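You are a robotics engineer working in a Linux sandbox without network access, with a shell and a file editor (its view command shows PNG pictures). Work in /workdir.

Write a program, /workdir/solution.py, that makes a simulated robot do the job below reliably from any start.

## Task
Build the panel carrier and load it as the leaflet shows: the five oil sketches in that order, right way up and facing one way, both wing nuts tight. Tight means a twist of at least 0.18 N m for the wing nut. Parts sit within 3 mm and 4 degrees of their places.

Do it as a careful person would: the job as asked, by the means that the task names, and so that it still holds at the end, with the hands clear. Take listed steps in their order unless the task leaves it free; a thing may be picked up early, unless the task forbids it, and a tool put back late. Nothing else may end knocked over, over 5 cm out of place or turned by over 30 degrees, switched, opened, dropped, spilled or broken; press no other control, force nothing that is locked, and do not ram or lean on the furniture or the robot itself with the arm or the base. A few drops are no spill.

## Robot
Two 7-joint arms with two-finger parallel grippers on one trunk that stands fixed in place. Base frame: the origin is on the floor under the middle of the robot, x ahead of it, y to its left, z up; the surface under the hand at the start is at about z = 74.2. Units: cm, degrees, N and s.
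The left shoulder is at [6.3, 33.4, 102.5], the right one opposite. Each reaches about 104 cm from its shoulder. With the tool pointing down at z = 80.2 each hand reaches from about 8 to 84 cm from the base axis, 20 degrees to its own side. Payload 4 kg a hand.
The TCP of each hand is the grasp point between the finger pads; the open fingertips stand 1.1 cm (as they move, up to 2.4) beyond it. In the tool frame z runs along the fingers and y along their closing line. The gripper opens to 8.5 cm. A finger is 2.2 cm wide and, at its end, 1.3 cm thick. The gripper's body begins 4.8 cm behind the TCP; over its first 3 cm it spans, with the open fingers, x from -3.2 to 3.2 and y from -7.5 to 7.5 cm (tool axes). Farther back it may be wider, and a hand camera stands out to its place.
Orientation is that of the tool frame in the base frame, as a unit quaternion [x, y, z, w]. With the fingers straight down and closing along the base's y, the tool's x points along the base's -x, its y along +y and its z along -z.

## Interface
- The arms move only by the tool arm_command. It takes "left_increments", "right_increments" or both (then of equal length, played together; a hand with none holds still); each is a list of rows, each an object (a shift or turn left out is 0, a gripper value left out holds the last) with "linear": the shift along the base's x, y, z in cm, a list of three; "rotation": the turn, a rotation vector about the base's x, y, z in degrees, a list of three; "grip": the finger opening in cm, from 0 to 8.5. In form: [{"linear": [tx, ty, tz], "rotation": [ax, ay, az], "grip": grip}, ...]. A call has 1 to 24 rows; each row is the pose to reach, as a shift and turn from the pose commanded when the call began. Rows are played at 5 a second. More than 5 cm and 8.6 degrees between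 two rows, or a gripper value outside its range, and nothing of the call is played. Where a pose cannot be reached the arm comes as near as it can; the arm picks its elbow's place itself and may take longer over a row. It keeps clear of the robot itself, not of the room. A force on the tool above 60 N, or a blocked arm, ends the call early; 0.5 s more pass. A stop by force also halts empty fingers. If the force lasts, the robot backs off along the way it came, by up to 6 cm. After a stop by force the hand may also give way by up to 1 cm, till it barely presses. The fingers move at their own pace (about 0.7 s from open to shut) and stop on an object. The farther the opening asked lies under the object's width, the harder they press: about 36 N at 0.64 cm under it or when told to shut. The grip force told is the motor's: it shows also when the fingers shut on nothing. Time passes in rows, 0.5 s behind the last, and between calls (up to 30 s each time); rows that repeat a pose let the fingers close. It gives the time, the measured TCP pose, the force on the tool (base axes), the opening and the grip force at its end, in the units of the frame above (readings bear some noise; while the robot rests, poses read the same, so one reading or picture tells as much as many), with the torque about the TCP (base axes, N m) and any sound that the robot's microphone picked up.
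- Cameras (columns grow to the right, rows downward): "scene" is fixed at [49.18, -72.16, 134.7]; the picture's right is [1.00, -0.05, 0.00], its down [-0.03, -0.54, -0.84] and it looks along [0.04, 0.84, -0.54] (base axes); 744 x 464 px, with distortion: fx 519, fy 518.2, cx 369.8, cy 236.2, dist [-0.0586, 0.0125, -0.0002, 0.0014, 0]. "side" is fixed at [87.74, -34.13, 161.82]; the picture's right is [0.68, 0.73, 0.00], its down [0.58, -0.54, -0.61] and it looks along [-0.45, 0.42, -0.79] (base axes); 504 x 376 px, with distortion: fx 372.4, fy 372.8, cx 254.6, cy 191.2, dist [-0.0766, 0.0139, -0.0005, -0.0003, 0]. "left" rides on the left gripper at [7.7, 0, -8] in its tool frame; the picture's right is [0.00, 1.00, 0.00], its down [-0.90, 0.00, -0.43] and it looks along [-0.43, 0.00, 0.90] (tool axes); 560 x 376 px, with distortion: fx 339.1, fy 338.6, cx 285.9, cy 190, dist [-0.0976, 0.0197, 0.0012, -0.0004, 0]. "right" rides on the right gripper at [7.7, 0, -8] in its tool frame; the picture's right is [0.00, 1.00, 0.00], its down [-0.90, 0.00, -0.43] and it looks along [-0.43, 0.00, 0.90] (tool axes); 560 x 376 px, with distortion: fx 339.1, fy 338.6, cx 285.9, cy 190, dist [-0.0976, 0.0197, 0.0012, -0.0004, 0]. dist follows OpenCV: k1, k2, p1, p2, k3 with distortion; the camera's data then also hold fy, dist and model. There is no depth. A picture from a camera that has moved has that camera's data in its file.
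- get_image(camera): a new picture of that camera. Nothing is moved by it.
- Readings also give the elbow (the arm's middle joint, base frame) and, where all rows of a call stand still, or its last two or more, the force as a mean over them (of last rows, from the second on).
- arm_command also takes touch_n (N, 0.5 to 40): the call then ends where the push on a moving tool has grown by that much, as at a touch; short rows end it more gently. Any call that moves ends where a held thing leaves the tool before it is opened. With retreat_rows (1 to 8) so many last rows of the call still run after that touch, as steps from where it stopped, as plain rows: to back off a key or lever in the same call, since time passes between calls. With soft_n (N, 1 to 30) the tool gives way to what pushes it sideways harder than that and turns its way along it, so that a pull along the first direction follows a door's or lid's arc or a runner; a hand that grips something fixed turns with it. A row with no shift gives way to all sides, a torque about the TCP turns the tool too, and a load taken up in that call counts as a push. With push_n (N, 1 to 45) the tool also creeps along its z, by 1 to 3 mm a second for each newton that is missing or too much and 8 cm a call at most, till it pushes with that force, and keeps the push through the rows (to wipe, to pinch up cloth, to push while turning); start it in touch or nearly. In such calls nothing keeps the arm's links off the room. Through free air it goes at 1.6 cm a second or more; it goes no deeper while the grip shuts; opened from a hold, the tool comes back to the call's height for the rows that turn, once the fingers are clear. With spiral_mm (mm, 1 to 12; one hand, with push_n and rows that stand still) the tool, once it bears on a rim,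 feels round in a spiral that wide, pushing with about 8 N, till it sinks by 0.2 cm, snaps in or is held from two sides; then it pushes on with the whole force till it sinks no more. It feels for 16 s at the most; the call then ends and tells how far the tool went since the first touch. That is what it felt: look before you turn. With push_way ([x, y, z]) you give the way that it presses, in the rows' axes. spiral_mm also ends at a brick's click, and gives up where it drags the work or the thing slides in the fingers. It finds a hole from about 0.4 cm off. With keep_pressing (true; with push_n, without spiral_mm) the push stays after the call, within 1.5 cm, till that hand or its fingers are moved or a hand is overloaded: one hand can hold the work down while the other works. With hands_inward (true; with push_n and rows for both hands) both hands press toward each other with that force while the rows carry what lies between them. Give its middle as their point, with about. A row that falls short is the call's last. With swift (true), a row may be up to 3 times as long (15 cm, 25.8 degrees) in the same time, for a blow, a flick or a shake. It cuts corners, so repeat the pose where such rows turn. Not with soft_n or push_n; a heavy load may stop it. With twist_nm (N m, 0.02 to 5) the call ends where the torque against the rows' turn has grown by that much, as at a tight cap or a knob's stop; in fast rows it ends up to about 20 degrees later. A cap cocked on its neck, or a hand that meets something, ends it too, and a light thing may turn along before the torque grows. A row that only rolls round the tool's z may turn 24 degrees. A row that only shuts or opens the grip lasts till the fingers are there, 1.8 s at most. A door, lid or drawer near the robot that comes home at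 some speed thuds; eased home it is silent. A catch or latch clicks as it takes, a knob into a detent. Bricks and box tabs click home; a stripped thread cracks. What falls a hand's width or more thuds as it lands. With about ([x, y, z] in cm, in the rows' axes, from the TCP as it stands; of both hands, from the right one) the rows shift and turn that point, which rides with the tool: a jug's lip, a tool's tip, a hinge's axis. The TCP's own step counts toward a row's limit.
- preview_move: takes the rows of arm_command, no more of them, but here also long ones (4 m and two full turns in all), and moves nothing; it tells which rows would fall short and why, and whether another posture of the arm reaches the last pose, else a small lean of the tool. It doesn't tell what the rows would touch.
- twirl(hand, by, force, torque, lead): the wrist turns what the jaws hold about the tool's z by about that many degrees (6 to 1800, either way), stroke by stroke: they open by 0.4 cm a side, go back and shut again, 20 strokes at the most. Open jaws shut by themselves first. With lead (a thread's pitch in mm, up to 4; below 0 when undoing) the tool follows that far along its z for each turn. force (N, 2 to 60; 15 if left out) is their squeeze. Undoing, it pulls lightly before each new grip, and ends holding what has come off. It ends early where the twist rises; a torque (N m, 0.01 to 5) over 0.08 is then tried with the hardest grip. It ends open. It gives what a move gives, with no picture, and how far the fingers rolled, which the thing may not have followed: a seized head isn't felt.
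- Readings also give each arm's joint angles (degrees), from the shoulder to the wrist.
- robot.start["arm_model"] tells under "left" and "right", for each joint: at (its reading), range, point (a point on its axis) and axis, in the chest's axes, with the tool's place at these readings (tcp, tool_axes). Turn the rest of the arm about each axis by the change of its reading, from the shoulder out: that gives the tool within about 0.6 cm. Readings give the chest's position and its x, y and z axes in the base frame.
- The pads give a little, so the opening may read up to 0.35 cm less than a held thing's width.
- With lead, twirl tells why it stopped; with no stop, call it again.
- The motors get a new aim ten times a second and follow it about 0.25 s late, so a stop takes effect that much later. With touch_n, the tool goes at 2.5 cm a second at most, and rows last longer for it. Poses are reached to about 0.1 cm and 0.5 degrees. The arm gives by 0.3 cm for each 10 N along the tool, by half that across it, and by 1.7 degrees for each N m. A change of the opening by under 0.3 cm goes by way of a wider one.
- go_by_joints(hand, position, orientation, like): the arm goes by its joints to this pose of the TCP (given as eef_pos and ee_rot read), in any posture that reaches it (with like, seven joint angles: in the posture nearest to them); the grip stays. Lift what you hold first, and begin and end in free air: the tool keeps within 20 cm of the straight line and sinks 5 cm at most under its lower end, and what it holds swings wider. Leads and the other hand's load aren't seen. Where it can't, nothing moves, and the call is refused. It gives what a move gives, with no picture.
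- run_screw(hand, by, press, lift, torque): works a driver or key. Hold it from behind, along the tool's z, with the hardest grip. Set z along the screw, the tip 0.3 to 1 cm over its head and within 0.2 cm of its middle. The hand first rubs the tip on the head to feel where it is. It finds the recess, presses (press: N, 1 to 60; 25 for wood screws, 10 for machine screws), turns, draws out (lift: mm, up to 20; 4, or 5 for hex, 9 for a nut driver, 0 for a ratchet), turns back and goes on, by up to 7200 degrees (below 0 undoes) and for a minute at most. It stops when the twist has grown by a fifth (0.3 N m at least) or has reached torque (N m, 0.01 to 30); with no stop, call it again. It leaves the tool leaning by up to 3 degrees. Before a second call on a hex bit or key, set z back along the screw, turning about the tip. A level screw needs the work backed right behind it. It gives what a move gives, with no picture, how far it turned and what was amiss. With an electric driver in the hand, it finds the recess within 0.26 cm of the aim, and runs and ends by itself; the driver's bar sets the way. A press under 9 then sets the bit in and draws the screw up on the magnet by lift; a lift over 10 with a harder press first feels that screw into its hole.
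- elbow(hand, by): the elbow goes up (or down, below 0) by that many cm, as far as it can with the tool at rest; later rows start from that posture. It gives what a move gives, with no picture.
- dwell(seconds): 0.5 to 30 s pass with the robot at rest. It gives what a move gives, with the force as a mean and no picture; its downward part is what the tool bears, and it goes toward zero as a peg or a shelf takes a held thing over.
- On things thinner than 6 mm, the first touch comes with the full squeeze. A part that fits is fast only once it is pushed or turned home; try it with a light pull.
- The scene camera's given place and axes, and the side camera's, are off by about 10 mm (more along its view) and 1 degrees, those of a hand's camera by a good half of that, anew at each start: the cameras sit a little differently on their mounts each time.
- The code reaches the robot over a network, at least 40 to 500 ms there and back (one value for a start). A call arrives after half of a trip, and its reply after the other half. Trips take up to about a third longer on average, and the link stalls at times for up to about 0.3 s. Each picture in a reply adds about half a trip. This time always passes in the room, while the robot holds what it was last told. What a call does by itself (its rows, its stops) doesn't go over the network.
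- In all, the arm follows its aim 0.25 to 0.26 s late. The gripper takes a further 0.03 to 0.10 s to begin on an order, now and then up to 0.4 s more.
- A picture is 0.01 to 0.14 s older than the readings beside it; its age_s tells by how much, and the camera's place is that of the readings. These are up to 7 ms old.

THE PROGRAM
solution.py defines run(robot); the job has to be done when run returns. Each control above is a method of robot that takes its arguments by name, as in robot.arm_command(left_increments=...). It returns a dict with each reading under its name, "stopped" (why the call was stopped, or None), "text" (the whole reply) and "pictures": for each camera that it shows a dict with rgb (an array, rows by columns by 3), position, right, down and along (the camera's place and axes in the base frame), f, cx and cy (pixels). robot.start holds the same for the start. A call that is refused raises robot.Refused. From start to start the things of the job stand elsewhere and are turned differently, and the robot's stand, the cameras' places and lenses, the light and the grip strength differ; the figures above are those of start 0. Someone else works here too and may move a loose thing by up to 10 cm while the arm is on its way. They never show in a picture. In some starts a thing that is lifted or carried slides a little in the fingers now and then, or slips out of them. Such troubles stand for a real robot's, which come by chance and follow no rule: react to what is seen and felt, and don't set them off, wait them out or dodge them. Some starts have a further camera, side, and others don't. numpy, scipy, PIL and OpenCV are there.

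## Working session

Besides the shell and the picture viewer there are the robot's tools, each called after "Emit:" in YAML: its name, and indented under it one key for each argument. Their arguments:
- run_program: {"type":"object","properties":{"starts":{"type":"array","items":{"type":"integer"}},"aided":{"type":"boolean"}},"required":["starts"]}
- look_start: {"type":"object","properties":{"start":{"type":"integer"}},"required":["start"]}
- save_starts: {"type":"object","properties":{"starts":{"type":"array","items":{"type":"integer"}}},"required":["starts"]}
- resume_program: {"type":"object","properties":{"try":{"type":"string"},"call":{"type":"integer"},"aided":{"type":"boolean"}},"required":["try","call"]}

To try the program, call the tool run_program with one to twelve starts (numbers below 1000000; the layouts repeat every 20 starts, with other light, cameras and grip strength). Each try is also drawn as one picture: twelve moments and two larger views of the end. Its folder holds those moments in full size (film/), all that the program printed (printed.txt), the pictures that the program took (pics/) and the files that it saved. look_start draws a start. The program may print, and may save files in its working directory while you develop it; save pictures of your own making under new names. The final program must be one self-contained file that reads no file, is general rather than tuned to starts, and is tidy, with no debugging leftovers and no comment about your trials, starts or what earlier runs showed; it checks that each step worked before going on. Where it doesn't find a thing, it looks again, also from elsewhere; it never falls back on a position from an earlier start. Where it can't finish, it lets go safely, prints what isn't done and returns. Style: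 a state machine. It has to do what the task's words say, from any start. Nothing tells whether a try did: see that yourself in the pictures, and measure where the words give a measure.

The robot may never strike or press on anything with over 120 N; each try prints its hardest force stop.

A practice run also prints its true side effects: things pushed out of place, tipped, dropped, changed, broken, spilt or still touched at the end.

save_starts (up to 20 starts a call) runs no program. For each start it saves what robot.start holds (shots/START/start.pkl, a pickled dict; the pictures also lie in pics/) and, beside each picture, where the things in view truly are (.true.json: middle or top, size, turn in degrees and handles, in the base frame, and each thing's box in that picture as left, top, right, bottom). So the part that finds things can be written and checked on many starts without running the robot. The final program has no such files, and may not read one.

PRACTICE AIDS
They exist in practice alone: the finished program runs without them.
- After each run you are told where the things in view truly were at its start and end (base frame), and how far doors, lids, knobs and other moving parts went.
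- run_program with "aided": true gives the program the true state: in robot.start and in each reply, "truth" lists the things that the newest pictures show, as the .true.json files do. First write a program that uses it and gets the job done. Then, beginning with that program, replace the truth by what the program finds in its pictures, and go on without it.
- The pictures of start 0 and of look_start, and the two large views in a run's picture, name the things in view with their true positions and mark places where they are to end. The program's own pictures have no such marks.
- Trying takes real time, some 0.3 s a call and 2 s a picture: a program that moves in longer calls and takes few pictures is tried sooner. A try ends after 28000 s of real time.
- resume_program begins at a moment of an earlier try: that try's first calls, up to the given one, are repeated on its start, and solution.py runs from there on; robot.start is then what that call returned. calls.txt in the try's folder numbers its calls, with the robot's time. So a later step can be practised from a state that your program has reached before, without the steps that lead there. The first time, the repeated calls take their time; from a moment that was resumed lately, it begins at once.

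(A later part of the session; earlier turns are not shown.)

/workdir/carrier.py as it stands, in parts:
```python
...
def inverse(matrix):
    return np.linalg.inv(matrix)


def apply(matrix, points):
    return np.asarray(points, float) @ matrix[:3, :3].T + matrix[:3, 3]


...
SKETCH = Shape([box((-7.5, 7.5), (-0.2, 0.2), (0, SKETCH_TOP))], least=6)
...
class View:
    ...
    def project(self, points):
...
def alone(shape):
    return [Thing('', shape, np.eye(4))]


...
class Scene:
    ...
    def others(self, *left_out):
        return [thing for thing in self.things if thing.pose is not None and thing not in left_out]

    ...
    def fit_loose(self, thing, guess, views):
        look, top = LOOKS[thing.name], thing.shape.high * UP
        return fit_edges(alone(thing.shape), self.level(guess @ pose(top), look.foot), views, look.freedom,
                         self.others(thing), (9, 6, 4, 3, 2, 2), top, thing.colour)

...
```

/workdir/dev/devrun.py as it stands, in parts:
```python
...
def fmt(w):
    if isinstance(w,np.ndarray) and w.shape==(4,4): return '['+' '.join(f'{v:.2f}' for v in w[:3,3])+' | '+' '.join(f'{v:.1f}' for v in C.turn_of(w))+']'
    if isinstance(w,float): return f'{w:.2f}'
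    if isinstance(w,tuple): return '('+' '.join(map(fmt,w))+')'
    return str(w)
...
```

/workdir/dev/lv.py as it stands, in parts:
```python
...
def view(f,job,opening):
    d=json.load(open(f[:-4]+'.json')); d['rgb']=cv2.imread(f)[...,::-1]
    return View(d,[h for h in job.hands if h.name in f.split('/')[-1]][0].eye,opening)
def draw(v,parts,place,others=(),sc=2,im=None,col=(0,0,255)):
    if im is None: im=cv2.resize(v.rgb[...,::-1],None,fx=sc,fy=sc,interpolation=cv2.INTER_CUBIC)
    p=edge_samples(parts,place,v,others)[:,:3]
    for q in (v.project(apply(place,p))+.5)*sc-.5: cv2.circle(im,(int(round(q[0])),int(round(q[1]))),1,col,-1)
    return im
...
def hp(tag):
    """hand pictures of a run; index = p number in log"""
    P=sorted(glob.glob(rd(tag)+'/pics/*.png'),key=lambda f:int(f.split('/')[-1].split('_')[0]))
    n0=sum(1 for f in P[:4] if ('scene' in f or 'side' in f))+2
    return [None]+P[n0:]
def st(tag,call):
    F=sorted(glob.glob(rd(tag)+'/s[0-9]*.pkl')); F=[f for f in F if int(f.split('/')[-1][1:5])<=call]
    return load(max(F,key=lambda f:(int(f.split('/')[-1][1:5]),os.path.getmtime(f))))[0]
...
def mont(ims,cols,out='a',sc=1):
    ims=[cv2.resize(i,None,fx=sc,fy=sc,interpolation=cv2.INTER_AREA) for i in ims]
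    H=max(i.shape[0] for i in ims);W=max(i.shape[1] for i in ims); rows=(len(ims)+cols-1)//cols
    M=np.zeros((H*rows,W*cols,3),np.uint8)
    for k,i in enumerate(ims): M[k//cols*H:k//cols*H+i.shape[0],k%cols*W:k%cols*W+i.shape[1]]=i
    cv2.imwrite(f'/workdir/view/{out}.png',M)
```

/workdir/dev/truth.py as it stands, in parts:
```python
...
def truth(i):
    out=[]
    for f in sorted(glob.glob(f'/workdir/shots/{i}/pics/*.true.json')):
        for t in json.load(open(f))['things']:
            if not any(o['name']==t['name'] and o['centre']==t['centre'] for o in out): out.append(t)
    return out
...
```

```bash
cd /workdir; cat dev/log.sh; cat dev/devrun.py; cat dev/ed.py; cat dev/lv.py; ls runs/027_start20 | head -20; ls runs/027_start20/film
```

```text
# usage: log.sh rundir-glob [width]
cat /workdir/runs/$1/log.txt | sed -E 's/stopped in row ([0-9]+) \((left|right) hand\): the force on the tool changed[^[]*/T\1 /; s/stopped in row ([0-9]+) \((left|right) hand\): ([^;]*);[^[]*/S\1(\3) /; s/-0\.0+([ ]|\])/0\1/g; s/ 0\.0+([ ]|\])/ 0\1/g' | cut -c1-${2:-200}
"""Development wrapper: logs, counts calls and pickles the job at each state."""
import json, sys, pickle, os, time, traceback
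sys.path.insert(0,'/workdir')
import carrier as C
import numpy as np
_play=C.Hand.play
def play(self,poses,*a,**k):
    r=_play(self,poses,*a,**k)
    if r=='fell short' and 'push_n' not in k: note(None,'FELL SHORT',poses[-1],self.tool,self.stretch(poses[-1]),self.twist(poses[-1]),self.reading[self.name+'_joint angles'],self.reading['text'][-250:])
    return r
C.Hand.play=play
np.set_printoptions(precision=2,suppress=True,linewidth=220)
class Counting:
    def __init__(s,robot,n=0): s._r=robot; s.n=n; s.start=robot.start; s.Refused=robot.Refused; s.t=0; s.pics=0
    def __getattr__(s,k):
        f=getattr(s._r,k)
        def g(**kw):
            r=f(**kw); s.n+=1; s.t=r.get('t',s.t); s.pics+=k=='get_image'
            if k=='get_image' and isinstance(r.get('truth'),list): open('truth.jsonl','a').write(json.dumps([s.n,s.pics,r['truth']])+'\n')
            return r
        return g
    def __reduce__(s): return (int,(0,))
def fmt(w):
    if isinstance(w,np.ndarray) and w.shape==(4,4): return '['+' '.join(f'{v:.2f}' for v in w[:3,3])+' | '+' '.join(f'{v:.1f}' for v in C.turn_of(w))+']'
    if isinstance(w,float): return f'{w:.2f}'
    if isinstance(w,tuple): return '('+' '.join(map(fmt,w))+')'
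    return str(w)
LOG=None; R=None; T0=time.time()
def note(self,*w):
    print(f'{R.n} p{R.pics}',*map(fmt,w),file=LOG,flush=True)
C.Job.note=note
def shape_names(): return {id(v):k for k,v in vars(C).items() if isinstance(v,C.Shape)}
class P(pickle.Pickler):
    def persistent_id(s,o): return shape_names().get(id(o)) if isinstance(o,C.Shape) else None
class U(pickle.Unpickler):
    def persistent_load(s,k): return getattr(C,k)
def load(f): return U(open(f,'rb')).load()
STATES='thread_board lift survey read_leaflet search choose pick carry insert seat release check set_down start_nut straddle stroke recover give_up finish inspect'.split()
def main(robot,resume=None,hook=None):
    global LOG,R
    LOG=open('log.txt','w'); R=Counting(robot); state='survey'
    if resume:
        job,state,R.n=load(resume); job.robot=R
        for h in job.hands:
            h.robot=R
            if 'left_eef_pos' in robot.start:
                old=h.tool; h.reading=robot.start; note(job,'resume diff',C.inverse(old)@h.tool)
    else: job=C.Job(R)
    for name in [n for n in STATES if hasattr(C.Job,n)]:
        def wrap(f,name=name):
            def g(self):
                for h in self.hands: h.reading={k:v for k,v in h.reading.items() if k!='pictures'}
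                P(open(f's{R.n:04d}_{name}.pkl','wb')).dump((self,name,R.n))
                note(self,'==',name,f't={R.t:.0f} real={time.time()-T0:.0f}')
                return f(self)
            return g
        setattr(C.Job,name,wrap(getattr(C.Job,name)))
    try:
        if hook: hook(job,state)
        else: job.run(state)
    except Exception:
        traceback.print_exc(file=LOG); LOG.flush()
    note(job,'== end',f't={R.t:.0f} real={time.time()-T0:.0f}')
def sub(f,a,b,cnt=1):
    f='/workdir/src/'+f; s=open(f).read(); assert s.count(a)>=1,(f,a[:60]); open(f,'w').write(s.replace(a,b,cnt))
def between(f,a,b,new):
    f='/workdir/src/'+f; s=open(f).read(); i=s.index(a); j=s.index(b,i); open(f,'w').write(s[:i]+new+s[j:])
import sys, json, glob
sys.path[:0]=['/workdir','/workdir/dev']
from carrier import *
import devrun
from devrun import fmt, load
def rundir(n): return glob.glob(f'/workdir/runs/{n:03d}_*')[0]
def state(n,call):
    return load(sorted(glob.glob(f'{rundir(n)}/s{call:04d}_*.pkl'))[-1])[0]
def pics(n): return sorted(glob.glob(rundir(n)+'/pics/*.png'),key=lambda f:int(f.split('/')[-1].split('_')[0]))
def view(f,job,opening):
    d=json.load(open(f[:-4]+'.json')); d['rgb']=cv2.imread(f)[...,::-1]
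    return View(d,[h for h in job.hands if h.name in f.split('/')[-1]][0].eye,opening)
def draw(v,parts,place,others=(),sc=2,im=None,col=(0,0,255)):
    if im is None: im=cv2.resize(v.rgb[...,::-1],None,fx=sc,fy=sc,interpolation=cv2.INTER_CUBIC)
    p=edge_samples(parts,place,v,others)[:,:3]
    for q in (v.project(apply(place,p))+.5)*sc-.5: cv2.circle(im,(int(round(q[0])),int(round(q[1]))),1,col,-1)
    return im
def rd(tag): return glob.glob(f'/workdir/runs/{tag}')[0]
def hp(tag):
    """hand pictures of a run; index = p number in log"""
    P=sorted(glob.glob(rd(tag)+'/pics/*.png'),key=lambda f:int(f.split('/')[-1].split('_')[0]))
    n0=sum(1 for f in P[:4] if ('scene' in f or 'side' in f))+2
    return [None]+P[n0:]
def st(tag,call):
    F=sorted(glob.glob(rd(tag)+'/s[0-9]*.pkl')); F=[f for f in F if int(f.split('/')[-1][1:5])<=call]
    return load(max(F,key=lambda f:(int(f.split('/')[-1][1:5]),os.path.getmtime(f))))[0]
import os
def mont(ims,cols,out='a',sc=1):
    ims=[cv2.resize(i,None,fx=sc,fy=sc,interpolation=cv2.INTER_AREA) for i in ims]
    H=max(i.shape[0] for i in ims);W=max(i.shape[1] for i in ims); rows=(len(ims)+cols-1)//cols
    M=np.zeros((H*rows,W*cols,3),np.uint8)
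    for k,i in enumerate(ims): M[k//cols*H:k//cols*H+i.shape[0],k%cols*W:k%cols*W+i.shape[1]]=i
    cv2.imwrite(f'/workdir/view/{out}.png',M)
calls.txt
film
film.png
log.txt
pics
printed.txt
s0000_survey.pkl
s0030_choose.pkl
s0030_pick.pkl
s0040_lift.pkl
s0041_carry.pkl
s0046_thread_board.pkl
s0048_seat.pkl
s0050_release.pkl
s0052_check.pkl
s0053_choose.pkl
s0053_pick.pkl
s0063_lift.pkl
s0064_carry.pkl
s0069_thread_board.pkl
00_0s.png
01_34s.png
02_53s.png
03_110s.png
04_143s.png
05_171s.png
06_218s.png
07_265s.png
08_333s.png
09_419s.png
10_499s.png
11_614s.png
```

```bash
cd /workdir; sh dev/log.sh 027_start20 170 | grep -v -E "^\S* *(align|stroke|step)" | head -150
```

```text
0 p0 == survey t=0 real=0
15 p7 calibration right (74.18 0.01)
30 p14 calibration left (74.18 0.01)
30 p14 found (base [47.05 19.08 74.23 | 0 0 -2.3]) (stand [51.75 -20.76 74.18 | 0 0.0 -61.8]) (board [40.80 31.15 74.18 | 0 0.0 -153.3]) (board [46.80 40.59 74.19 | 0 0 0
30 p14 == choose t=57 real=147
30 p14 transfer board left [46.80 40.59 74.19 | 0 0 0.2] [-8.22 0 1.20 | 0 0.0 -90.0] [0.00 0 9.71 | -180.0 0 0.0] 0.08
30 p14 == pick t=57 real=149
33 p15 loose board [-0.05 -0.03 -0.01 | 0 0 0.1] 0.94 0.96
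33 p15 facing None
36 p16 loose board [0 -0.01 0.01 | 0 0.0 0] 0.90 0.95
36 p16 loose board [0.00 0 0.00 | 0 0.0 0] 0.92 0.95
39 p16 gripped 2.39 42.80 [0.04 -0.01 -0.03 | 0 -0.1 0.2]
40 p17 held [0.02 0.01 0.01 | 0.2 0 0.1] 0.86 0.79
40 p17 == lift t=104 real=183
41 p17 == carry t=108 real=189
44 p18 slide [0.01 -0.03 0.04 | 0 0 0.1] 0.73 0.63 [0.73, 0.73, 0.73, 0.24, 0.24, 0.2, 0.19, 0.19, 0.19]
44 p18 carrier [0.02 0.06 -0.04 | 0 0.0 -0.1] 0.75 0.89
46 p19 slide [0.01 0 0.04 | 0 0 0] 0.84 0.82 [0.84, 0.84, 0.84, 0.28, 0.28, 0.24, 0.23, 0.23, 0.23]
46 p19 carrier [-0.01 -0.02 -0.01 | 0 0 0] 0.78 0.88
46 p19 == thread_board t=118 real=201
47 p19 align [-0.03 0.04 13.09 | -0.2 0 0.2] None
48 p19 lower None [0.00 -0.04 11.81 | -0.2 0 0.2] [ 0.3 -0.8 -1.7] [0.02 0.   0.02]
48 p19 == seat t=123 real=205
50 p19 lower T16 [-0.02 0 0.12 | -0.3 0.1 0.2] [-1.2  0.2  1.8] [ 0.08  0.01 -0.07]
50 p19 == release t=131 real=214
52 p19 == check t=135 real=216
53 p20 check board [-0.01 0.01 0.13 | 0 0.0 0.1] 0.79 0.88
53 p20 carrier [0 0.03 0.02 | 0 0.1 -0.1] 0.81 0.87
53 p20 == choose t=135 real=218
53 p20 transfer board left [40.80 31.15 74.18 | 0 0.0 -153.3] [8.22 0 1.20 | 0 0.0 90.0] [0 0 9.71 | 0 180.0 0] 0.19
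53 p20 == pick t=135 real=218
56 p21 loose board [0.05 0.06 0 | 0 0 0] 0.92 0.92
56 p21 facing None
59 p22 loose board [-0.02 -0.02 0.01 | 0 0 0] 0.90 0.91
59 p22 loose board [0.01 0.01 0 | 0 0 0] 0.91 0.92
62 p22 gripped 2.39 42.80 [-0.04 -0.02 -0.10 | -0.1 0.1 0]
63 p23 held [-0.02 0.01 0.01 | -0.1 0 0] 0.90 0.85
63 p23 == lift t=151 real=231
64 p23 == carry t=155 real=234
67 p24 slide [-0.02 0.01 0.03 | 0 0 0.0] 0.88 0.91 [0.88, 0.88, 0.88, 0.28, 0.28, 0.28, 0.4, 0.23, 0.24]
67 p24 carrier [-0.04 0.02 -0.01 | 0 -0.1 0.5] 0.82 0.71
69 p25 slide [-0.01 0 0.04 | 0 0 0.1] 0.91 0.88 [0.91, 0.91, 0.91, 0.31, 0.31, 0.27, 0.42, 0.25, 0.25]
69 p25 carrier [0 -0.02 0.03 | 0 0 -0.2] 0.82 0.72
69 p25 == thread_board t=166 real=249
70 p25 align [0 0.12 13.09 | 0 -0.1 -0.1] None
71 p25 align [0.08 -0.07 13.12 | 0 -0.1 -0.1] None
72 p25 align [-0.04 -0.05 13.16 | 0 -0.1 -0.1] None
73 p25 lower T5 [-0.06 -0.03 12.76 | 0 -0.1 -0.1] [-0.2  0.1 -1.9] [-0.01  0.01  0.02]
74 p25 spiral None [-0.07 -0.01 4.81 | 0 -0.1 -0.1] [-0.02  0.   -1.81]
74 p25 == seat t=185 real=275
75 p25 lower T14 [-0.06 0.03 0.08 | 0.1 0 -0.1] [-1.  -0.8 -1.4] [ 0.04 -0.01  0.  ]
75 p25 == release t=189 real=282
77 p25 == check t=193 real=286
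78 p26 check board [-0.25 -0.07 0.19 | -0.1 0.9 0] 0.78 0.97
78 p26 carrier [0.04 0.03 -0.02 | 0 0 -0.1] 0.81 0.70
78 p26 == choose t=193 real=288
78 p26 transfer purple left [46.93 -23.36 74.79 | 1.0 -0.6 -61.8] [0.00 4.00 1.70 | 0 0.0 0] [-0.18 0 9.16 | 179.0 0 18.8] 4.10
78 p26 == pick t=193 real=289
81 p27 loose purple [0.33 -0.09 0 | -2.5 0 0] 0.69 0.08
81 p27 facing 0.74
84 p28 loose purple [-0.30 0.09 0 | 0.6 0 0.1] 0.39 0.58
84 p28 SETBACK pick the purple is not where it was
84 p28 == recover t=205 real=306
85 p28 == search t=207 real=308
93 p32 search purple [46.82 -23.41 74.78 | 0.6 -0.4 -61.8] unseen
93 p32 == choose t=222 real=334
93 p32 transfer purple left [46.82 -23.41 74.78 | 0.6 -0.4 -61.8] [0.00 4.00 1.70 | 0 0.0 0] [-0.18 0 9.16 | 179.0 0 18.8] 4.10
93 p32 == pick t=222 real=335
95 p33 loose purple [0.36 -0.04 0.01 | -2.5 0 0] 0.65 0.03
95 p33 facing 0.69
98 p34 loose purple [-0.37 0.31 0.01 | 1.8 0 0.1] 0.38 0.17
98 p34 SETBACK pick the purple is not where it was
98 p34 == recover t=239 real=351
99 p34 == search t=240 real=352
107 p38 search purple [46.90 -23.38 74.78 | 1.1 -0.7 -61.8] unseen
107 p38 == choose t=255 real=375
107 p38 transfer purple left [46.90 -23.38 74.78 | 1.1 -0.7 -61.8] [0.00 4.00 1.70 | 0 0.0 0] [-0.18 0 9.16 | 179.0 0 18.8] 4.09
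107 p38 == pick t=255 real=376
109 p39 loose purple [0.34 -0.11 0 | -2.9 0 0.0] 0.65 0.08
109 p39 facing 0.72
112 p40 loose purple [-0.28 -0.33 0 | -1.6 0 -0.5] 0.45 0.74
112 p40 loose purple [0.27 0.09 0 | 0.1 0 0.5] 0.61 0.06
115 p40 gripped 0.40 38.70 [-0.09 -0.01 0.08 | 0.6 -0.2 0]
116 p41 held [0 -0.06 0 | 0 0.0 0] 0.70 0.00
116 p41 == lift t=276 real=399
117 p41 == carry t=280 real=406
120 p42 slide [0 -0.01 -2.11 | 0 0 0] 1.00 1.00 [0.7, 0.75, 0.75, 0.75, 1.0, 1.0, 1.0, 0.99, 0.99, 1.0]
120 p42 carrier [0.02 -0.08 0.01 | 0 0 -0.1] 0.94 0.89
122 p43 slide [0 0 -0.05 | 0 0 0] 1.00 1.00 [1.0, 1.0, 0.99, 0.99]
122 p43 carrier [0.00 0 0.02 | 0 0 0] 0.91 0.83
122 p43 == insert t=289 real=425
124 p43 probe False [-0.07 -0.06 -0.69  0.01 -0.01  0.87]
126 p43 probe False [ 0.12  0.02 -1.1   0.12  0.11 -1.14]
126 p43 == seat t=300 real=440
127 p43 lower T4 [0.15 0.05 8.33 | 0 0 -0.2] [ 0.   0.4 -0.5] [0.03 0.1  0.  ]
128 p44 slide [0 0 -0.09 | 0 0 0.0] 0.99 1.00 [0.99, 0.99, 1.0, 1.0]
130 p44 lower T3 [-0.01 -0.03 8.33 | 0 0 -0.3] [-0.3 -0.6  0.9] [ 0.02  0.03 -0.02]
131 p45 slide [0.00 0 -0.01 | 0 0 0] 1.00 1.00 [1.0, 1.0, 0.99, 0.99]
133 p45 lower T4 [-0.05 -0.03 8.14 | -0.2 0.1 0.5] [-0.5 -0.4 -0.1] [0.   0.02 0.03]
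134 p46 slide [0.00 -0.01 0.36 | 0 0 0] 1.00 1.00 [1.0, 1.0, 1.0, 0.72]
134 p46 SETBACK seat the purple did not go home
134 p46 == recover t=308 real=458
136 p46 == inspect t=312 real=463
140 p47 side view [-0.75 0 0.11 | 0 2.2 0] 0.62 0.98
141 p48 held [0.00 -0.01 0 | 0 0 0] 0.72 0.00
141 p48 == carry t=322 real=484
143 p49 slide [0 0 -0.05 | 0 0.0 0] 0.72 0 [0.72, 0.71, 0.71, 0.71]
143 p49 carrier [0.01 0.04 -0.03 | 0 0 0] 0.90 0.88
145 p50 slide [0 0 -0.06 | 0 0 0.0] 0.72 0 [0.72, 0.71, 0.71, 0.71]
145 p50 carrier [-0.01 -0.02 0.03 | 0 0 0] 0.90 0.87
145 p50 == insert t=330 real=496
147 p50 probe False [-0.22  0.02 -0.69 -0.13  0.05  0.94]
149 p50 probe False [ 0.11 -0.01 -1.2   0.11 -0.03 -1.18]
149 p50 == seat t=340 real=512
150 p50 lower T4 [0.13 0 8.43 | -0.2 -0.1 0.1] [-0.3  0.3  0.5] [ 0.01 -0.07 -0.01]
151 p51 slide [0 0 -0.05 | 0 0 0] 0.72 0 [0.72, 0.71, 0.71, 0.71]
154 p51 lower None [-0.11 -0.08 -0.51 | -0.1 0.2 0] [-0.5 -1.1 -0.5] [ 0.01  0.02 -0.01]
154 p51 == release t=350 real=528
156 p51 == check t=353 real=533
157 p52 check purple [-0.03 -0.07 -0.05 | 0 0.0 -0.1] 0.96 0.74
157 p52 carrier [0.00 -0.02 -0.03 | 0 0 0] 0.74 0.72
157 p52 == choose t=353 real=535
157 p52 transfer blue right [56.76 -18.13 74.78 | 0.4 -0.3 -61.9] [0.00 2.00 1.70 | 0 0.0 0] [-0.07 0 9.07 | 0 175.0 0] 4.57
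157 p52 == pick t=353 real=536
162 p53 loose blue [-0.05 -0.20 0 | -0.1 0 -1.8] 0.69 0.65
162 p53 facing 0.71
165 p54 loose blue [-0.08 -0.22 0 | -1.3 0 1.4] 0.60 0.12
165 p54 loose blue [0.01 -0.28 0 | -1.7 0 -0.8] 0.36 0.32
165 p54 SETBACK pick the blue is not where it was
165 p54 == recover t=371 real=555
167 p54 == search t=374 real=557
175 p58 search blue [56.36 -18.25 74.78 | 0.3 -0.2 -61.8] unseen
175 p58 == choose t=387 real=579
175 p58 transfer blue right [56.36 -18.25 74.78 | 0.3 -0.2 -61.8] [0.00 2.00 1.70 | 0 0.0 0] [-0.07 0 9.07 | 0 175.0 0] 4.57
175 p58 == pick t=387 real=580
178 p59 loose blue [0.41 -0.36 0.02 | -4.1 0 0.1] 0.62 0.39
178 p59 facing 0.68
181 p60 loose blue [-0.16 -0.06 -0.01 | 0.5 0 -0.5] 0.50 0.17
181 p60 loose blue [0.10 -0.03 0 | -0.2 0 0.1] 0.44 0.35
184 p60 gripped 0.40 39.40 [0.02 -0.01 -0.08 | -0.6 -0.1 0.1]
185 p61 held [-0.33 0 0 | 0.1 0 -0.1] 0.86 0.41
185 p61 == lift t=410 real=609
186 p61 == carry t=414 real=617
189 p62 slide [0.02 0 -0.54 | 0 0.0 -0.1] 0.85 0.50 [0.87, 0.87, 0.87, 0.87, 0.86, 0.85, 0.85, 0.84, 0.84]
189 p62 carrier [0.21 -0.02 -0.03 | 0 0 1.5] 0.04 0.02
189 p62 SETBACK carry the carrier is not where it was
189 p62 == recover t=419 real=629
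190 p62 == search t=421 real=634
198 p66 SETBACK search the carrier was not found nearby
198 p66 == recover t=434 real=676
```

```bash
cd /workdir; cat > dev/t3.py <<'E'
from lv import *
tag=sys.argv[1]; idx=list(map(int,sys.argv[2:]))
P=hp(tag); mont([cv2.imread(P[i]) for i in idx],3)
E
cd dev; python t3.py 027_start20 27 28 40 41 42 49 53 54 60 61 62 63; cd ..; grep -c . runs/027_start20/truth.jsonl; python - <<'E'
import json
L=[json.loads(l) for l in open('/workdir/runs/027_start20/truth.jsonl')]
for n,p,t in L:
    if p in (27,28,40,41,42,53,54,60,61,62):
        print(n,p,[(x['name'][:14],[round(v,2) for v in x.get('middle',x.get('top'))],x.get('turn')) for x in t if 'sketch' in x['name'] or 'stand' in x['name'] or 'rack' in x['name']])
print(L[26][2][0])
E
```

```text
90Traceback (most recent call last):
  File "<stdin>", line 5, in <module>
TypeError: 'NoneType' object is not iterable
```

View /workdir/view/a.png

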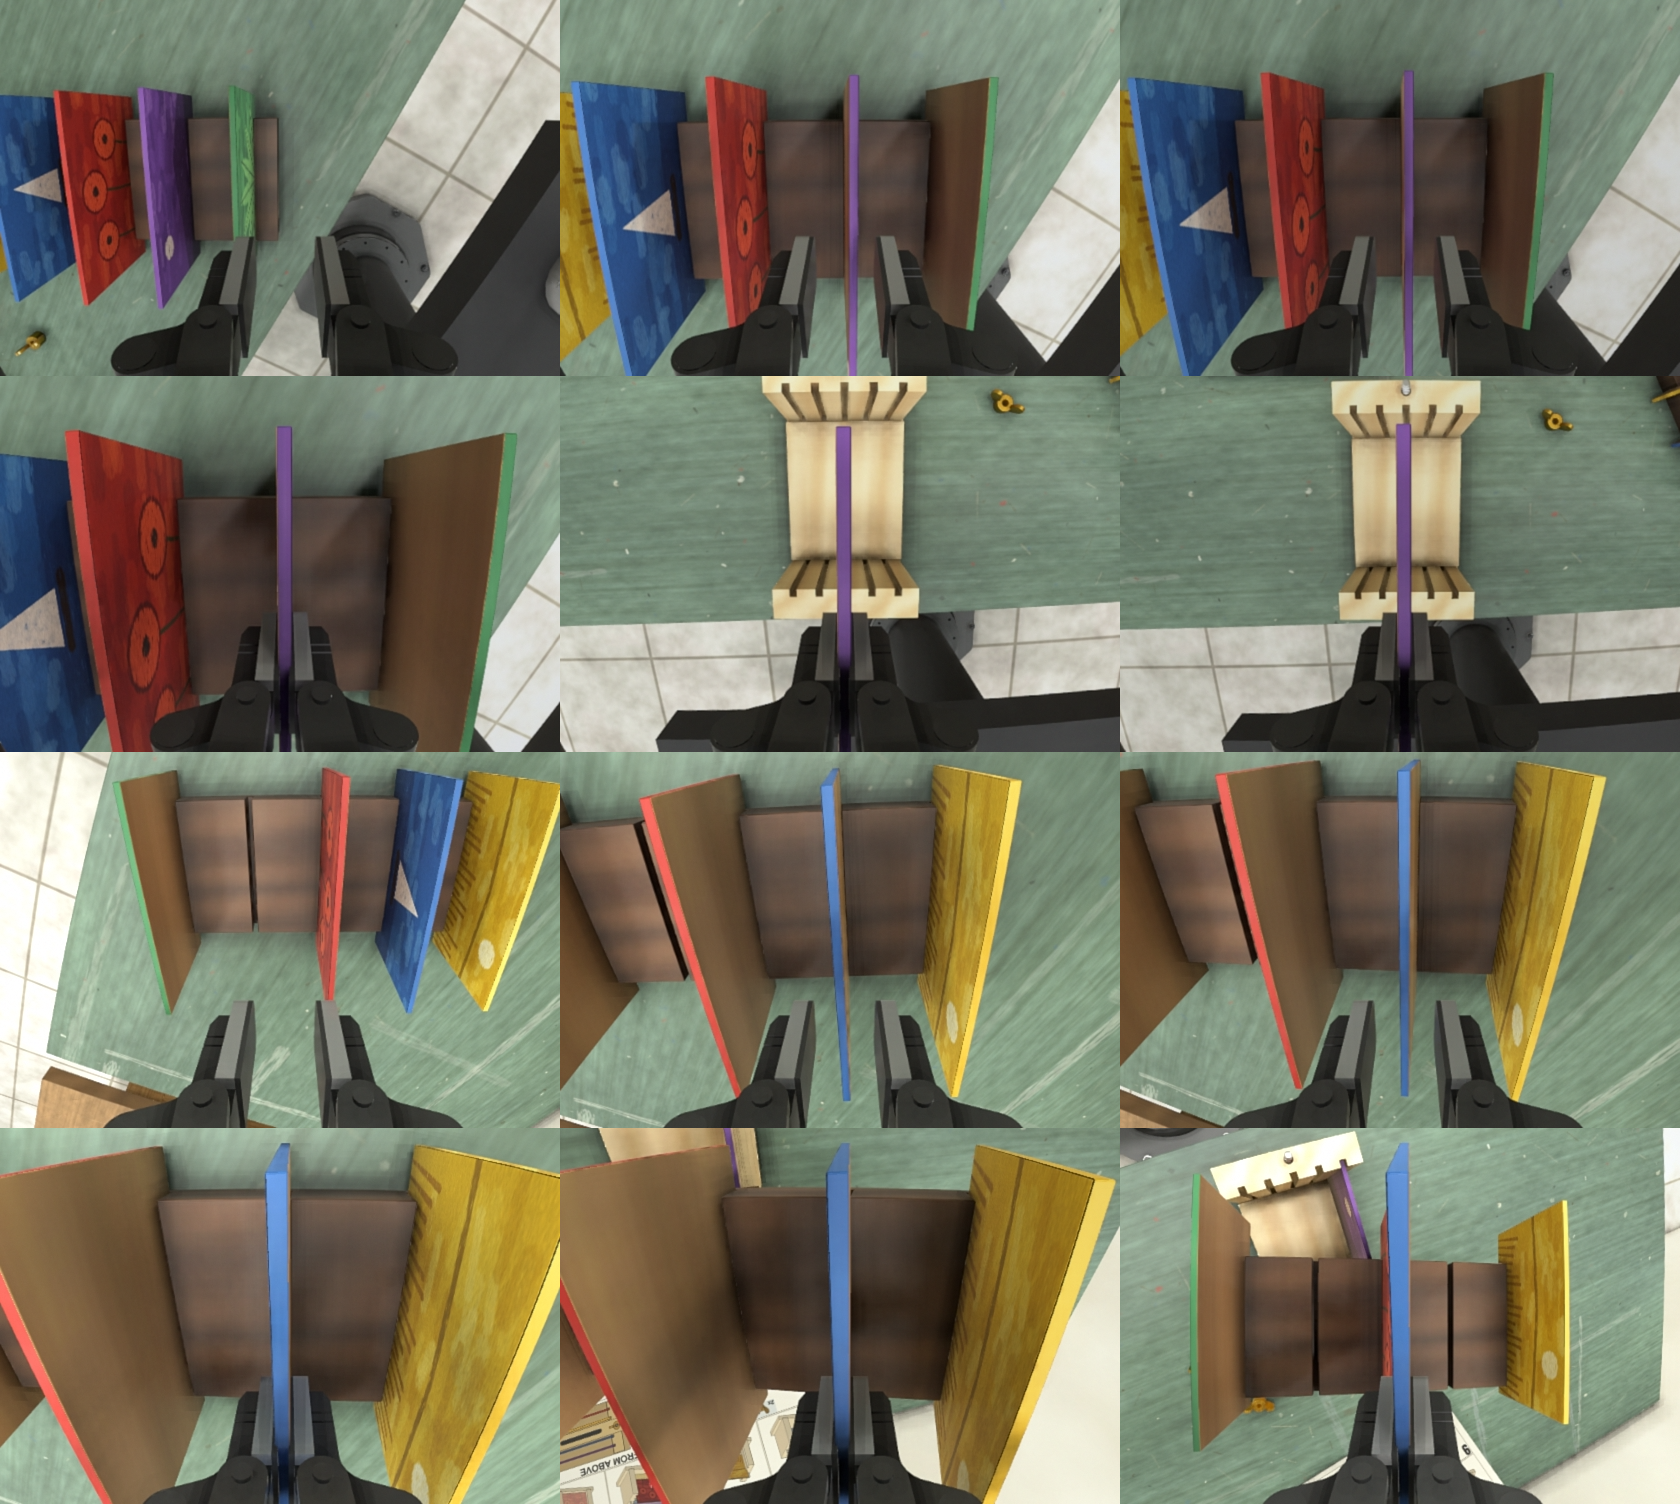

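```bash
cd /workdir; python - <<'E'
import json
L=[json.loads(l) for l in open('/workdir/runs/027_start20/truth.jsonl')]
for x in L[26][2]: print(x)
E
cat > dev/t4.py <<'E'
from lv import *
tag=sys.argv[1]; call=int(sys.argv[2]); idx=list(map(int,sys.argv[3:]))
job=st(tag,call); P=hp(tag); part=job.transfer.part; sc=job.scene
ims=[]
for i in idx:
    v=view(P[i],job,2.2)
    before=part.pose
    fit=sc.fit_loose(part,part.pose,[v])
    print(i,fmt(before),fmt(inverse(before)@fit.pose),fit.support,fit.cross_support)
    im=draw(v,alone(SKETCH),before,sc.others(part),sc=3,col=(0,255,255))
    im=draw(v,alone(SKETCH),fit.pose,sc.others(part),sc=3,im=im)
    c=int(v.project(apply(fit.pose,(0,0,7)))[0]*3); ims.append(im[:,max(0,c-220):c+220])
mont(ims,4)
E
cd dev; python t4.py 027_start20 78 27 28 33 34
```

```text
{'name': 'carrier base', 'centre': [47.1, 19.1, 81.3], 'size': [21.6, 11.6, 14.1], 'yaw': -2.0, 'tilt': 0, 'foot_top_z': [74.2, 88.3]}
{'name': 'grooved end board', 'centre': [55.4, 18.8, 81.0], 'size': [2.4, 11.2, 10.9], 'yaw': -2.0, 'tilt': 0, 'foot_top_z': [75.5, 86.4]}
{'name': 'grooved end board', 'centre': [39.0, 19.5, 81.0], 'size': [2.4, 11.2, 10.9], 'yaw': 178.0, 'tilt': 0, 'foot_top_z': [75.5, 86.4]}
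{'name': 'purple oil sketch', 'centre': [46.9, -23.4, 79.8], 'size': [15.0, 0.4, 10.0], 'yaw': -62.0, 'tilt': 0, 'foot_top_z': [74.8, 84.8]}
{'name': 'blue oil sketch', 'centre': [56.8, -18.1, 79.8], 'size': [15.0, 0.4, 10.0], 'yaw': -62.0, 'tilt': 0, 'foot_top_z': [74.8, 84.8]}
{'name': 'green oil sketch', 'centre': [42.0, -26.1, 79.8], 'size': [15.0, 0.4, 10.0], 'yaw': -62.0, 'tilt': 0, 'foot_top_z': [74.8, 84.8]}
{'name': 'yellow oil sketch', 'centre': [61.7, -15.5, 79.8], 'size': [15.0, 0.4, 10.0], 'yaw': -62.0, 'tilt': 0, 'foot_top_z': [74.8, 84.8]}
{'name': 'red oil sketch', 'centre': [51.8, -20.8, 79.8], 'size': [15.0, 0.4, 10.0], 'yaw': -62.0, 'tilt': 0, 'foot_top_z': [74.8, 84.8]}
{'name': 'carrying handle', 'centre': [63.5, 30.5, 76.7], 'size': [20.8, 3.0, 5.1], 'yaw': -95.0, 'tilt': 0, 'foot_top_z': [74.2, 79.3]}
{'name': 'wing nut', 'centre': [62.7, 5.6, 75.3], 'size': [3.7, 1.7, 2.3], 'yaw': -112.0, 'tilt': 0, 'foot_top_z': [74.2, 76.5]}
{'name': 'wing nut', 'centre': [55.5, 2.6, 75.3], 'size': [3.7, 1.7, 2.3], 'yaw': 57.0, 'tilt': 0, 'foot_top_z': [74.2, 76.5]}
{'name': 'slotted drying stand', 'centre': [51.8, -20.8, 75.4], 'size': [11.0, 27.0, 2.4], 'yaw': -62.0, 'tilt': 0, 'foot_top_z': [74.2, 76.6]}
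27 [46.93 -23.36 74.79 | 1.0 -0.6 -61.8] [0.32 -0.12 -0.00 | -2.7 0.0 -0.0] 0.6758009042643439 0.04700065012504628
28 [46.93 -23.36 74.79 | 1.0 -0.6 -61.8] [0.06 -0.35 -0.00 | -1.9 0.0 -0.0] 0.685236640144146 0.8333331944444676
33 [46.93 -23.36 74.79 | 1.0 -0.6 -61.8] [0.35 -0.16 -0.00 | -2.9 0.0 -0.1] 0.6421959195368097 0.016616871437505676
34 [46.93 -23.36 74.79 | 1.0 -0.6 -61.8] [0.04 -0.08 -0.01 | -0.2 0.0 -0.0] 0.6624624749361979 0.8333331944444676
```

View /workdir/view/a.png

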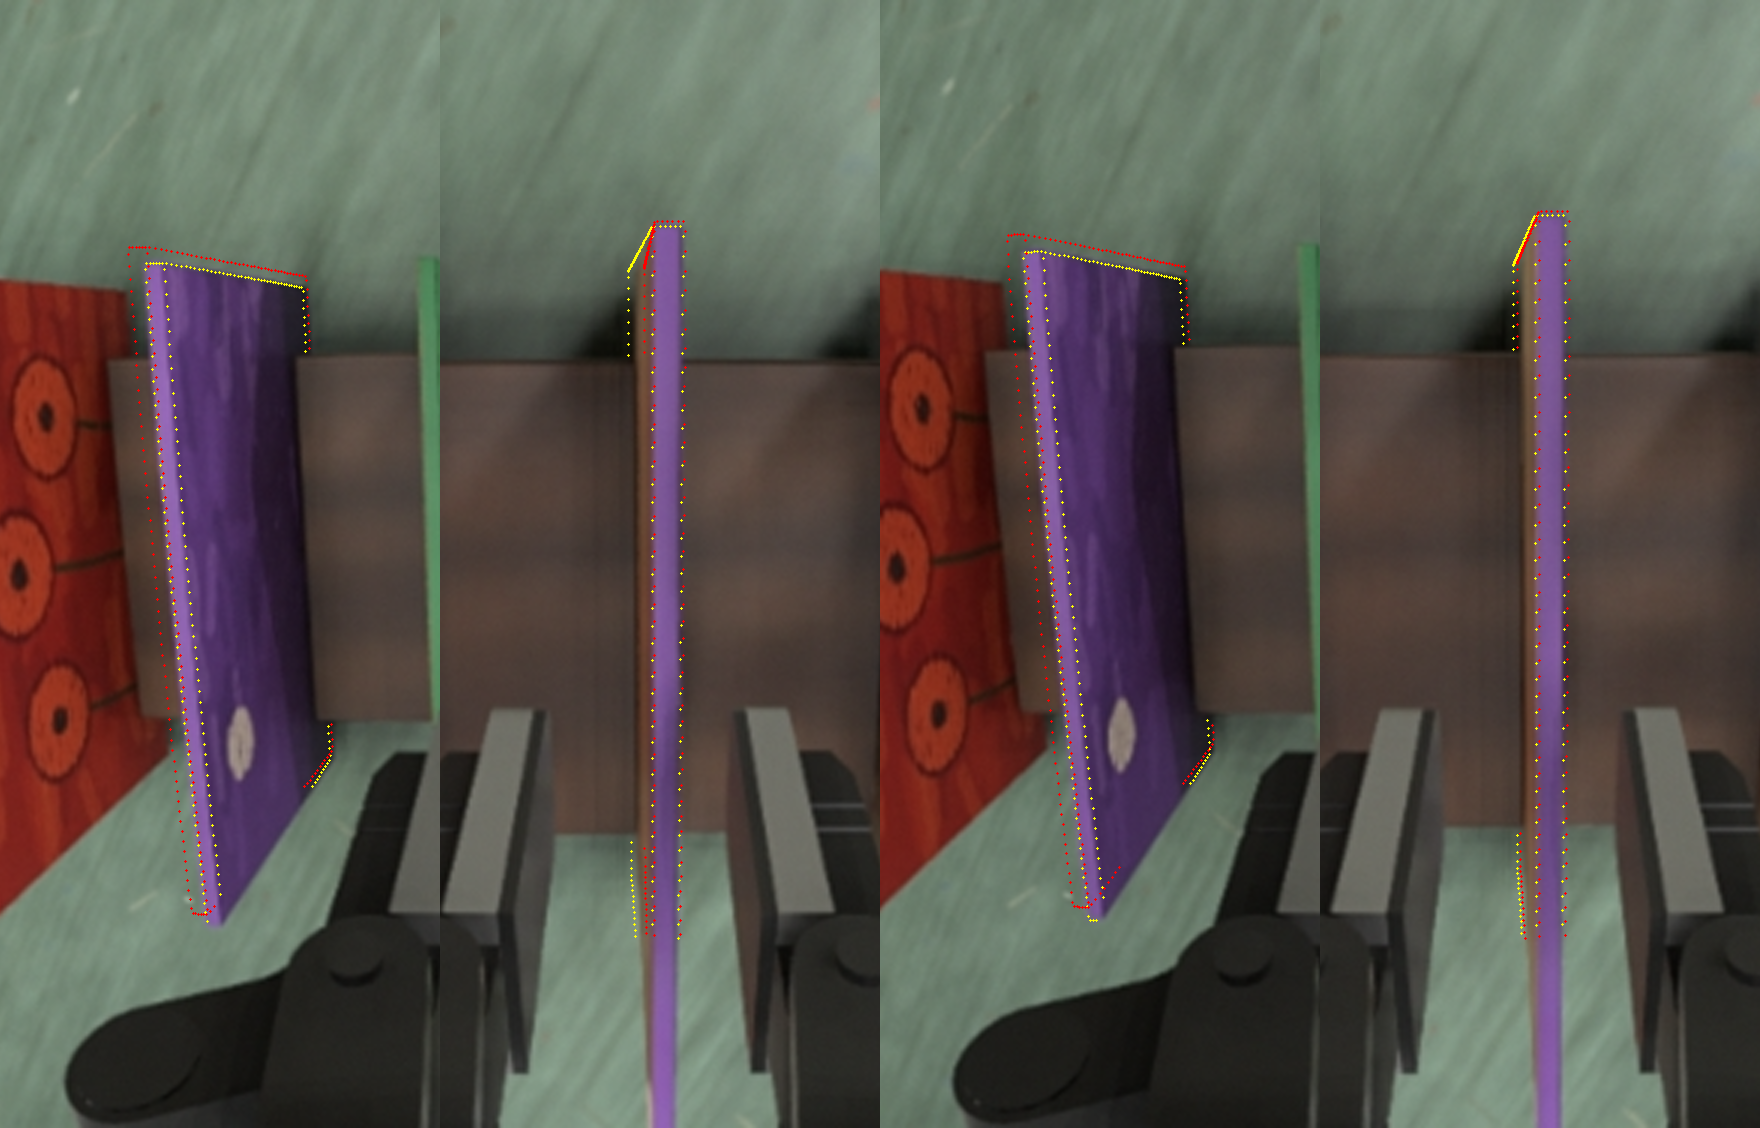

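```bash
cd /workdir; nproc; cat dev/build.sh dev/usedev.sh dev/final.sh dev/hook.sh; cat dev/mock.py | head -80; for s in 2 22 5 13 21; do echo == $s; sh dev/log.sh 027_start$s 150 | grep -E "SETBACK|LOST|FELL" | cut -c1-150; done
```

```text
2
cd /workdir; cat src/[a-z]_*.py > carrier.py
cd /workdir; sh dev/build.sh; printf "import sys\nsys.path.insert(0,'/workdir/dev')\nimport devrun\ndef run(robot):\n    devrun.main(robot)\n" > solution.py
cd /workdir; cat src/[a-z]_*.py | grep -v 'self\.note(' > solution.py; python -m py_compile solution.py && wc -l solution.py
# usage: hook.sh pkl hookfile
cd /workdir; sh dev/build.sh
printf "import sys\nsys.path[:0]=['/workdir','/workdir/dev']\nimport devrun, $2\ndef run(robot):\n    devrun.main(robot,'$1',$2.hook)\n" > solution.py
"""Kinematic stand-in that only exercises the code paths."""
import sys, pickle, random, collections
sys.path[:0]=['/workdir','/workdir/dev']
import carrier as C, numpy as np
from carrier import *
from plan1 import mk
class Mock:
    class Refused(Exception): pass
    def __init__(s,i):
        s.start=pickle.load(open(f'/workdir/shots/{i}/start.pkl','rb')); s.r=dict(s.start); s.n=0
    def tool(s,n):
        m=pose(s.r[n+'_eef_pos']); m[:3,:3]=Rotation.from_quat(s.r[n+'_ee_rot']).as_matrix(); return m
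    def arm_command(s,**k):
        job=s.job; s.n+=1; s.r=dict(s.r); s.r['stopped']=None
        for h in job.hands:
            n=h.name; rows=k.get(n+'_increments')
            if not rows: continue
            assert 1<=len(rows)<=24
            T0=s.tool(n); prev=T0; J=list(s.r[n+'_joint angles']); s.r[n+'_wrist_torque']=[0,0,0]
            for row in rows:
                T=pose(turn=row['rotation'])@T0; T[:3,3]=T0[:3,3]+row['linear']
                d=inverse(prev)@T; w=turn_of(d)
                assert np.linalg.norm(d[:3,3])<=5 and (np.linalg.norm(w)<=8.6 or (np.linalg.norm(w[:2])<0.1 and abs(w[2])<=24)),(STATE,d[:3,3],w)
                J[6]+=wrap(h.twist(T)-h.twist(prev))*h.roll_sign; prev=T
                if h.stretch(T)>73.6: print('  far',STATE,h.stretch(T))
                if 'grip' in row:
                    assert 0<=row['grip']<=8.5
                    s.r[n+'_width']=row['grip'] or job.transfer.grip.width
            t=job.transfer
            if 'touch_n' in k and job.holder is h and STATE in('seat','set_down','start_nut'):
                z=(inverse(t.host.pose@t.seat)@T@inverse(t.grasp))[2,3]; floor=t.entry-0.1 if STATE=='start_nut' else 0
                if z<floor or k['touch_n']==2.5: T=lifted(T,floor-z); s.r['stopped']='touch'
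            if STATE=='stroke' and job.strokes>4: s.r[n+'_wrist_torque']=[0,0,0.3]
            if job.holder is h and random.random()<P/4: s.r[n+'_width']=0.0
            s.r[n+'_eef_pos']=T[:3,3].tolist(); s.r[n+'_ee_rot']=Rotation.from_matrix(T[:3,:3]).as_quat().tolist(); s.r[n+'_joint angles']=J
        return s.r
    def get_image(s,camera):
        p=dict(s.start['pictures'][camera]); c=s.tool(camera)@CAMERA_MOUNT
        p.update(position=c[:3,3],right=c[:3,0],down=c[:3,1],along=c[:3,2]); return {'pictures':{camera:p}}
def fake_fit(parts,guess,*a,**k):
    return Fit(guess,*((0.1,0.0) if random.random()<P else (0.9,0.9)))
C.fit_edges=fake_fit; C.calibrate=lambda *a:(74.2,0.01)
C.Scene.search_carrier=lambda *a:True
C.Scene.search_loose=lambda s,things,*a:[t for t in things if random.random()<P]
C.Job.note=lambda *a:None
seen=collections.Counter()
for name in [n for n,f in vars(C.Job).items() if n in 'survey read_leaflet search choose pick lift carry inspect thread_board insert seat release check set_down start_nut straddle stroke recover give_up finish'.split()]:
    def w(f,name=name):
        def g(self):
            global STATE; STATE=name; seen[name]+=1; return f(self)
        return g
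    setattr(C.Job,name,w(getattr(C.Job,name)))
if __name__=='__main__':
  P=float(sys.argv[1])
  for i in map(int,sys.argv[2:]):
    random.seed(i); r=Mock(i); r.job=job=C.Job(r); job.scene=mk(i)[0]; job.run(); print(i,r.n,dict(seen)); seen.clear()
== 2
41 p17 LOST [30.66 4.49 81.77 | 0 -0.3 -152.9] 0 S16(the held thing left the tool) 
41 p17 SETBACK lift the board left the fingers
80 p35 SETBACK survey not found: board, board
110 p49 SETBACK survey not found: board, board
140 p63 SETBACK survey not found: board
170 p77 SETBACK survey not found: board, board
200 p91 SETBACK survey not found: board, board
230 p105 SETBACK survey not found: board, board
260 p119 SETBACK survey not found: board, board
290 p133 SETBACK survey not found: board
== 22
68 p23 LOST [44.45 -10.84 92.36 | 0.2 -0.1 70.8] 0 S11(the held thing left the tool) 
68 p23 SETBACK carry the board left the fingers
106 p41 SETBACK survey not found: board
136 p55 SETBACK survey not found: board
169 p70 SETBACK pick the board is not where it was
207 p88 SETBACK survey not found: board
237 p102 SETBACK survey not found: board
267 p116 SETBACK survey not found: board
297 p130 SETBACK survey not found: board
327 p144 SETBACK choose no way was found to fit the board
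== 5
88 p29 SETBACK pick the purple is not where it was
100 p34 SETBACK pick the purple is not where it was
139 p46 SETBACK pick the blue is not where it was
156 p52 SETBACK pick the blue is not where it was
== 13
85 p28 SETBACK pick the purple is not where it was
97 p33 SETBACK pick the purple faces the other way
103 p35 SETBACK pick the purple is not where it was
118 p41 SETBACK pick the purple is not where it was
131 p46 SETBACK pick the purple is not where it was
143 p51 SETBACK pick the purple faces the other way
173 p56 SETBACK insert the purple went in with one end only
198 p63 SETBACK pick the blue is not where it was
212 p69 SETBACK pick the blue is not where it was
226 p75 SETBACK pick the blue is not where it was
240 p81 SETBACK pick the blue is not where it was
254 p87 SETBACK pick the blue is not where it was
268 p93 SETBACK pick the blue is not where it was
330 p111 SETBACK pick the yellow is not where it was
367 p123 SETBACK pick the red is not where it was
== 21
30 p14 SETBACK survey not found: red
116 p42 SETBACK pick the purple is not where it was
```

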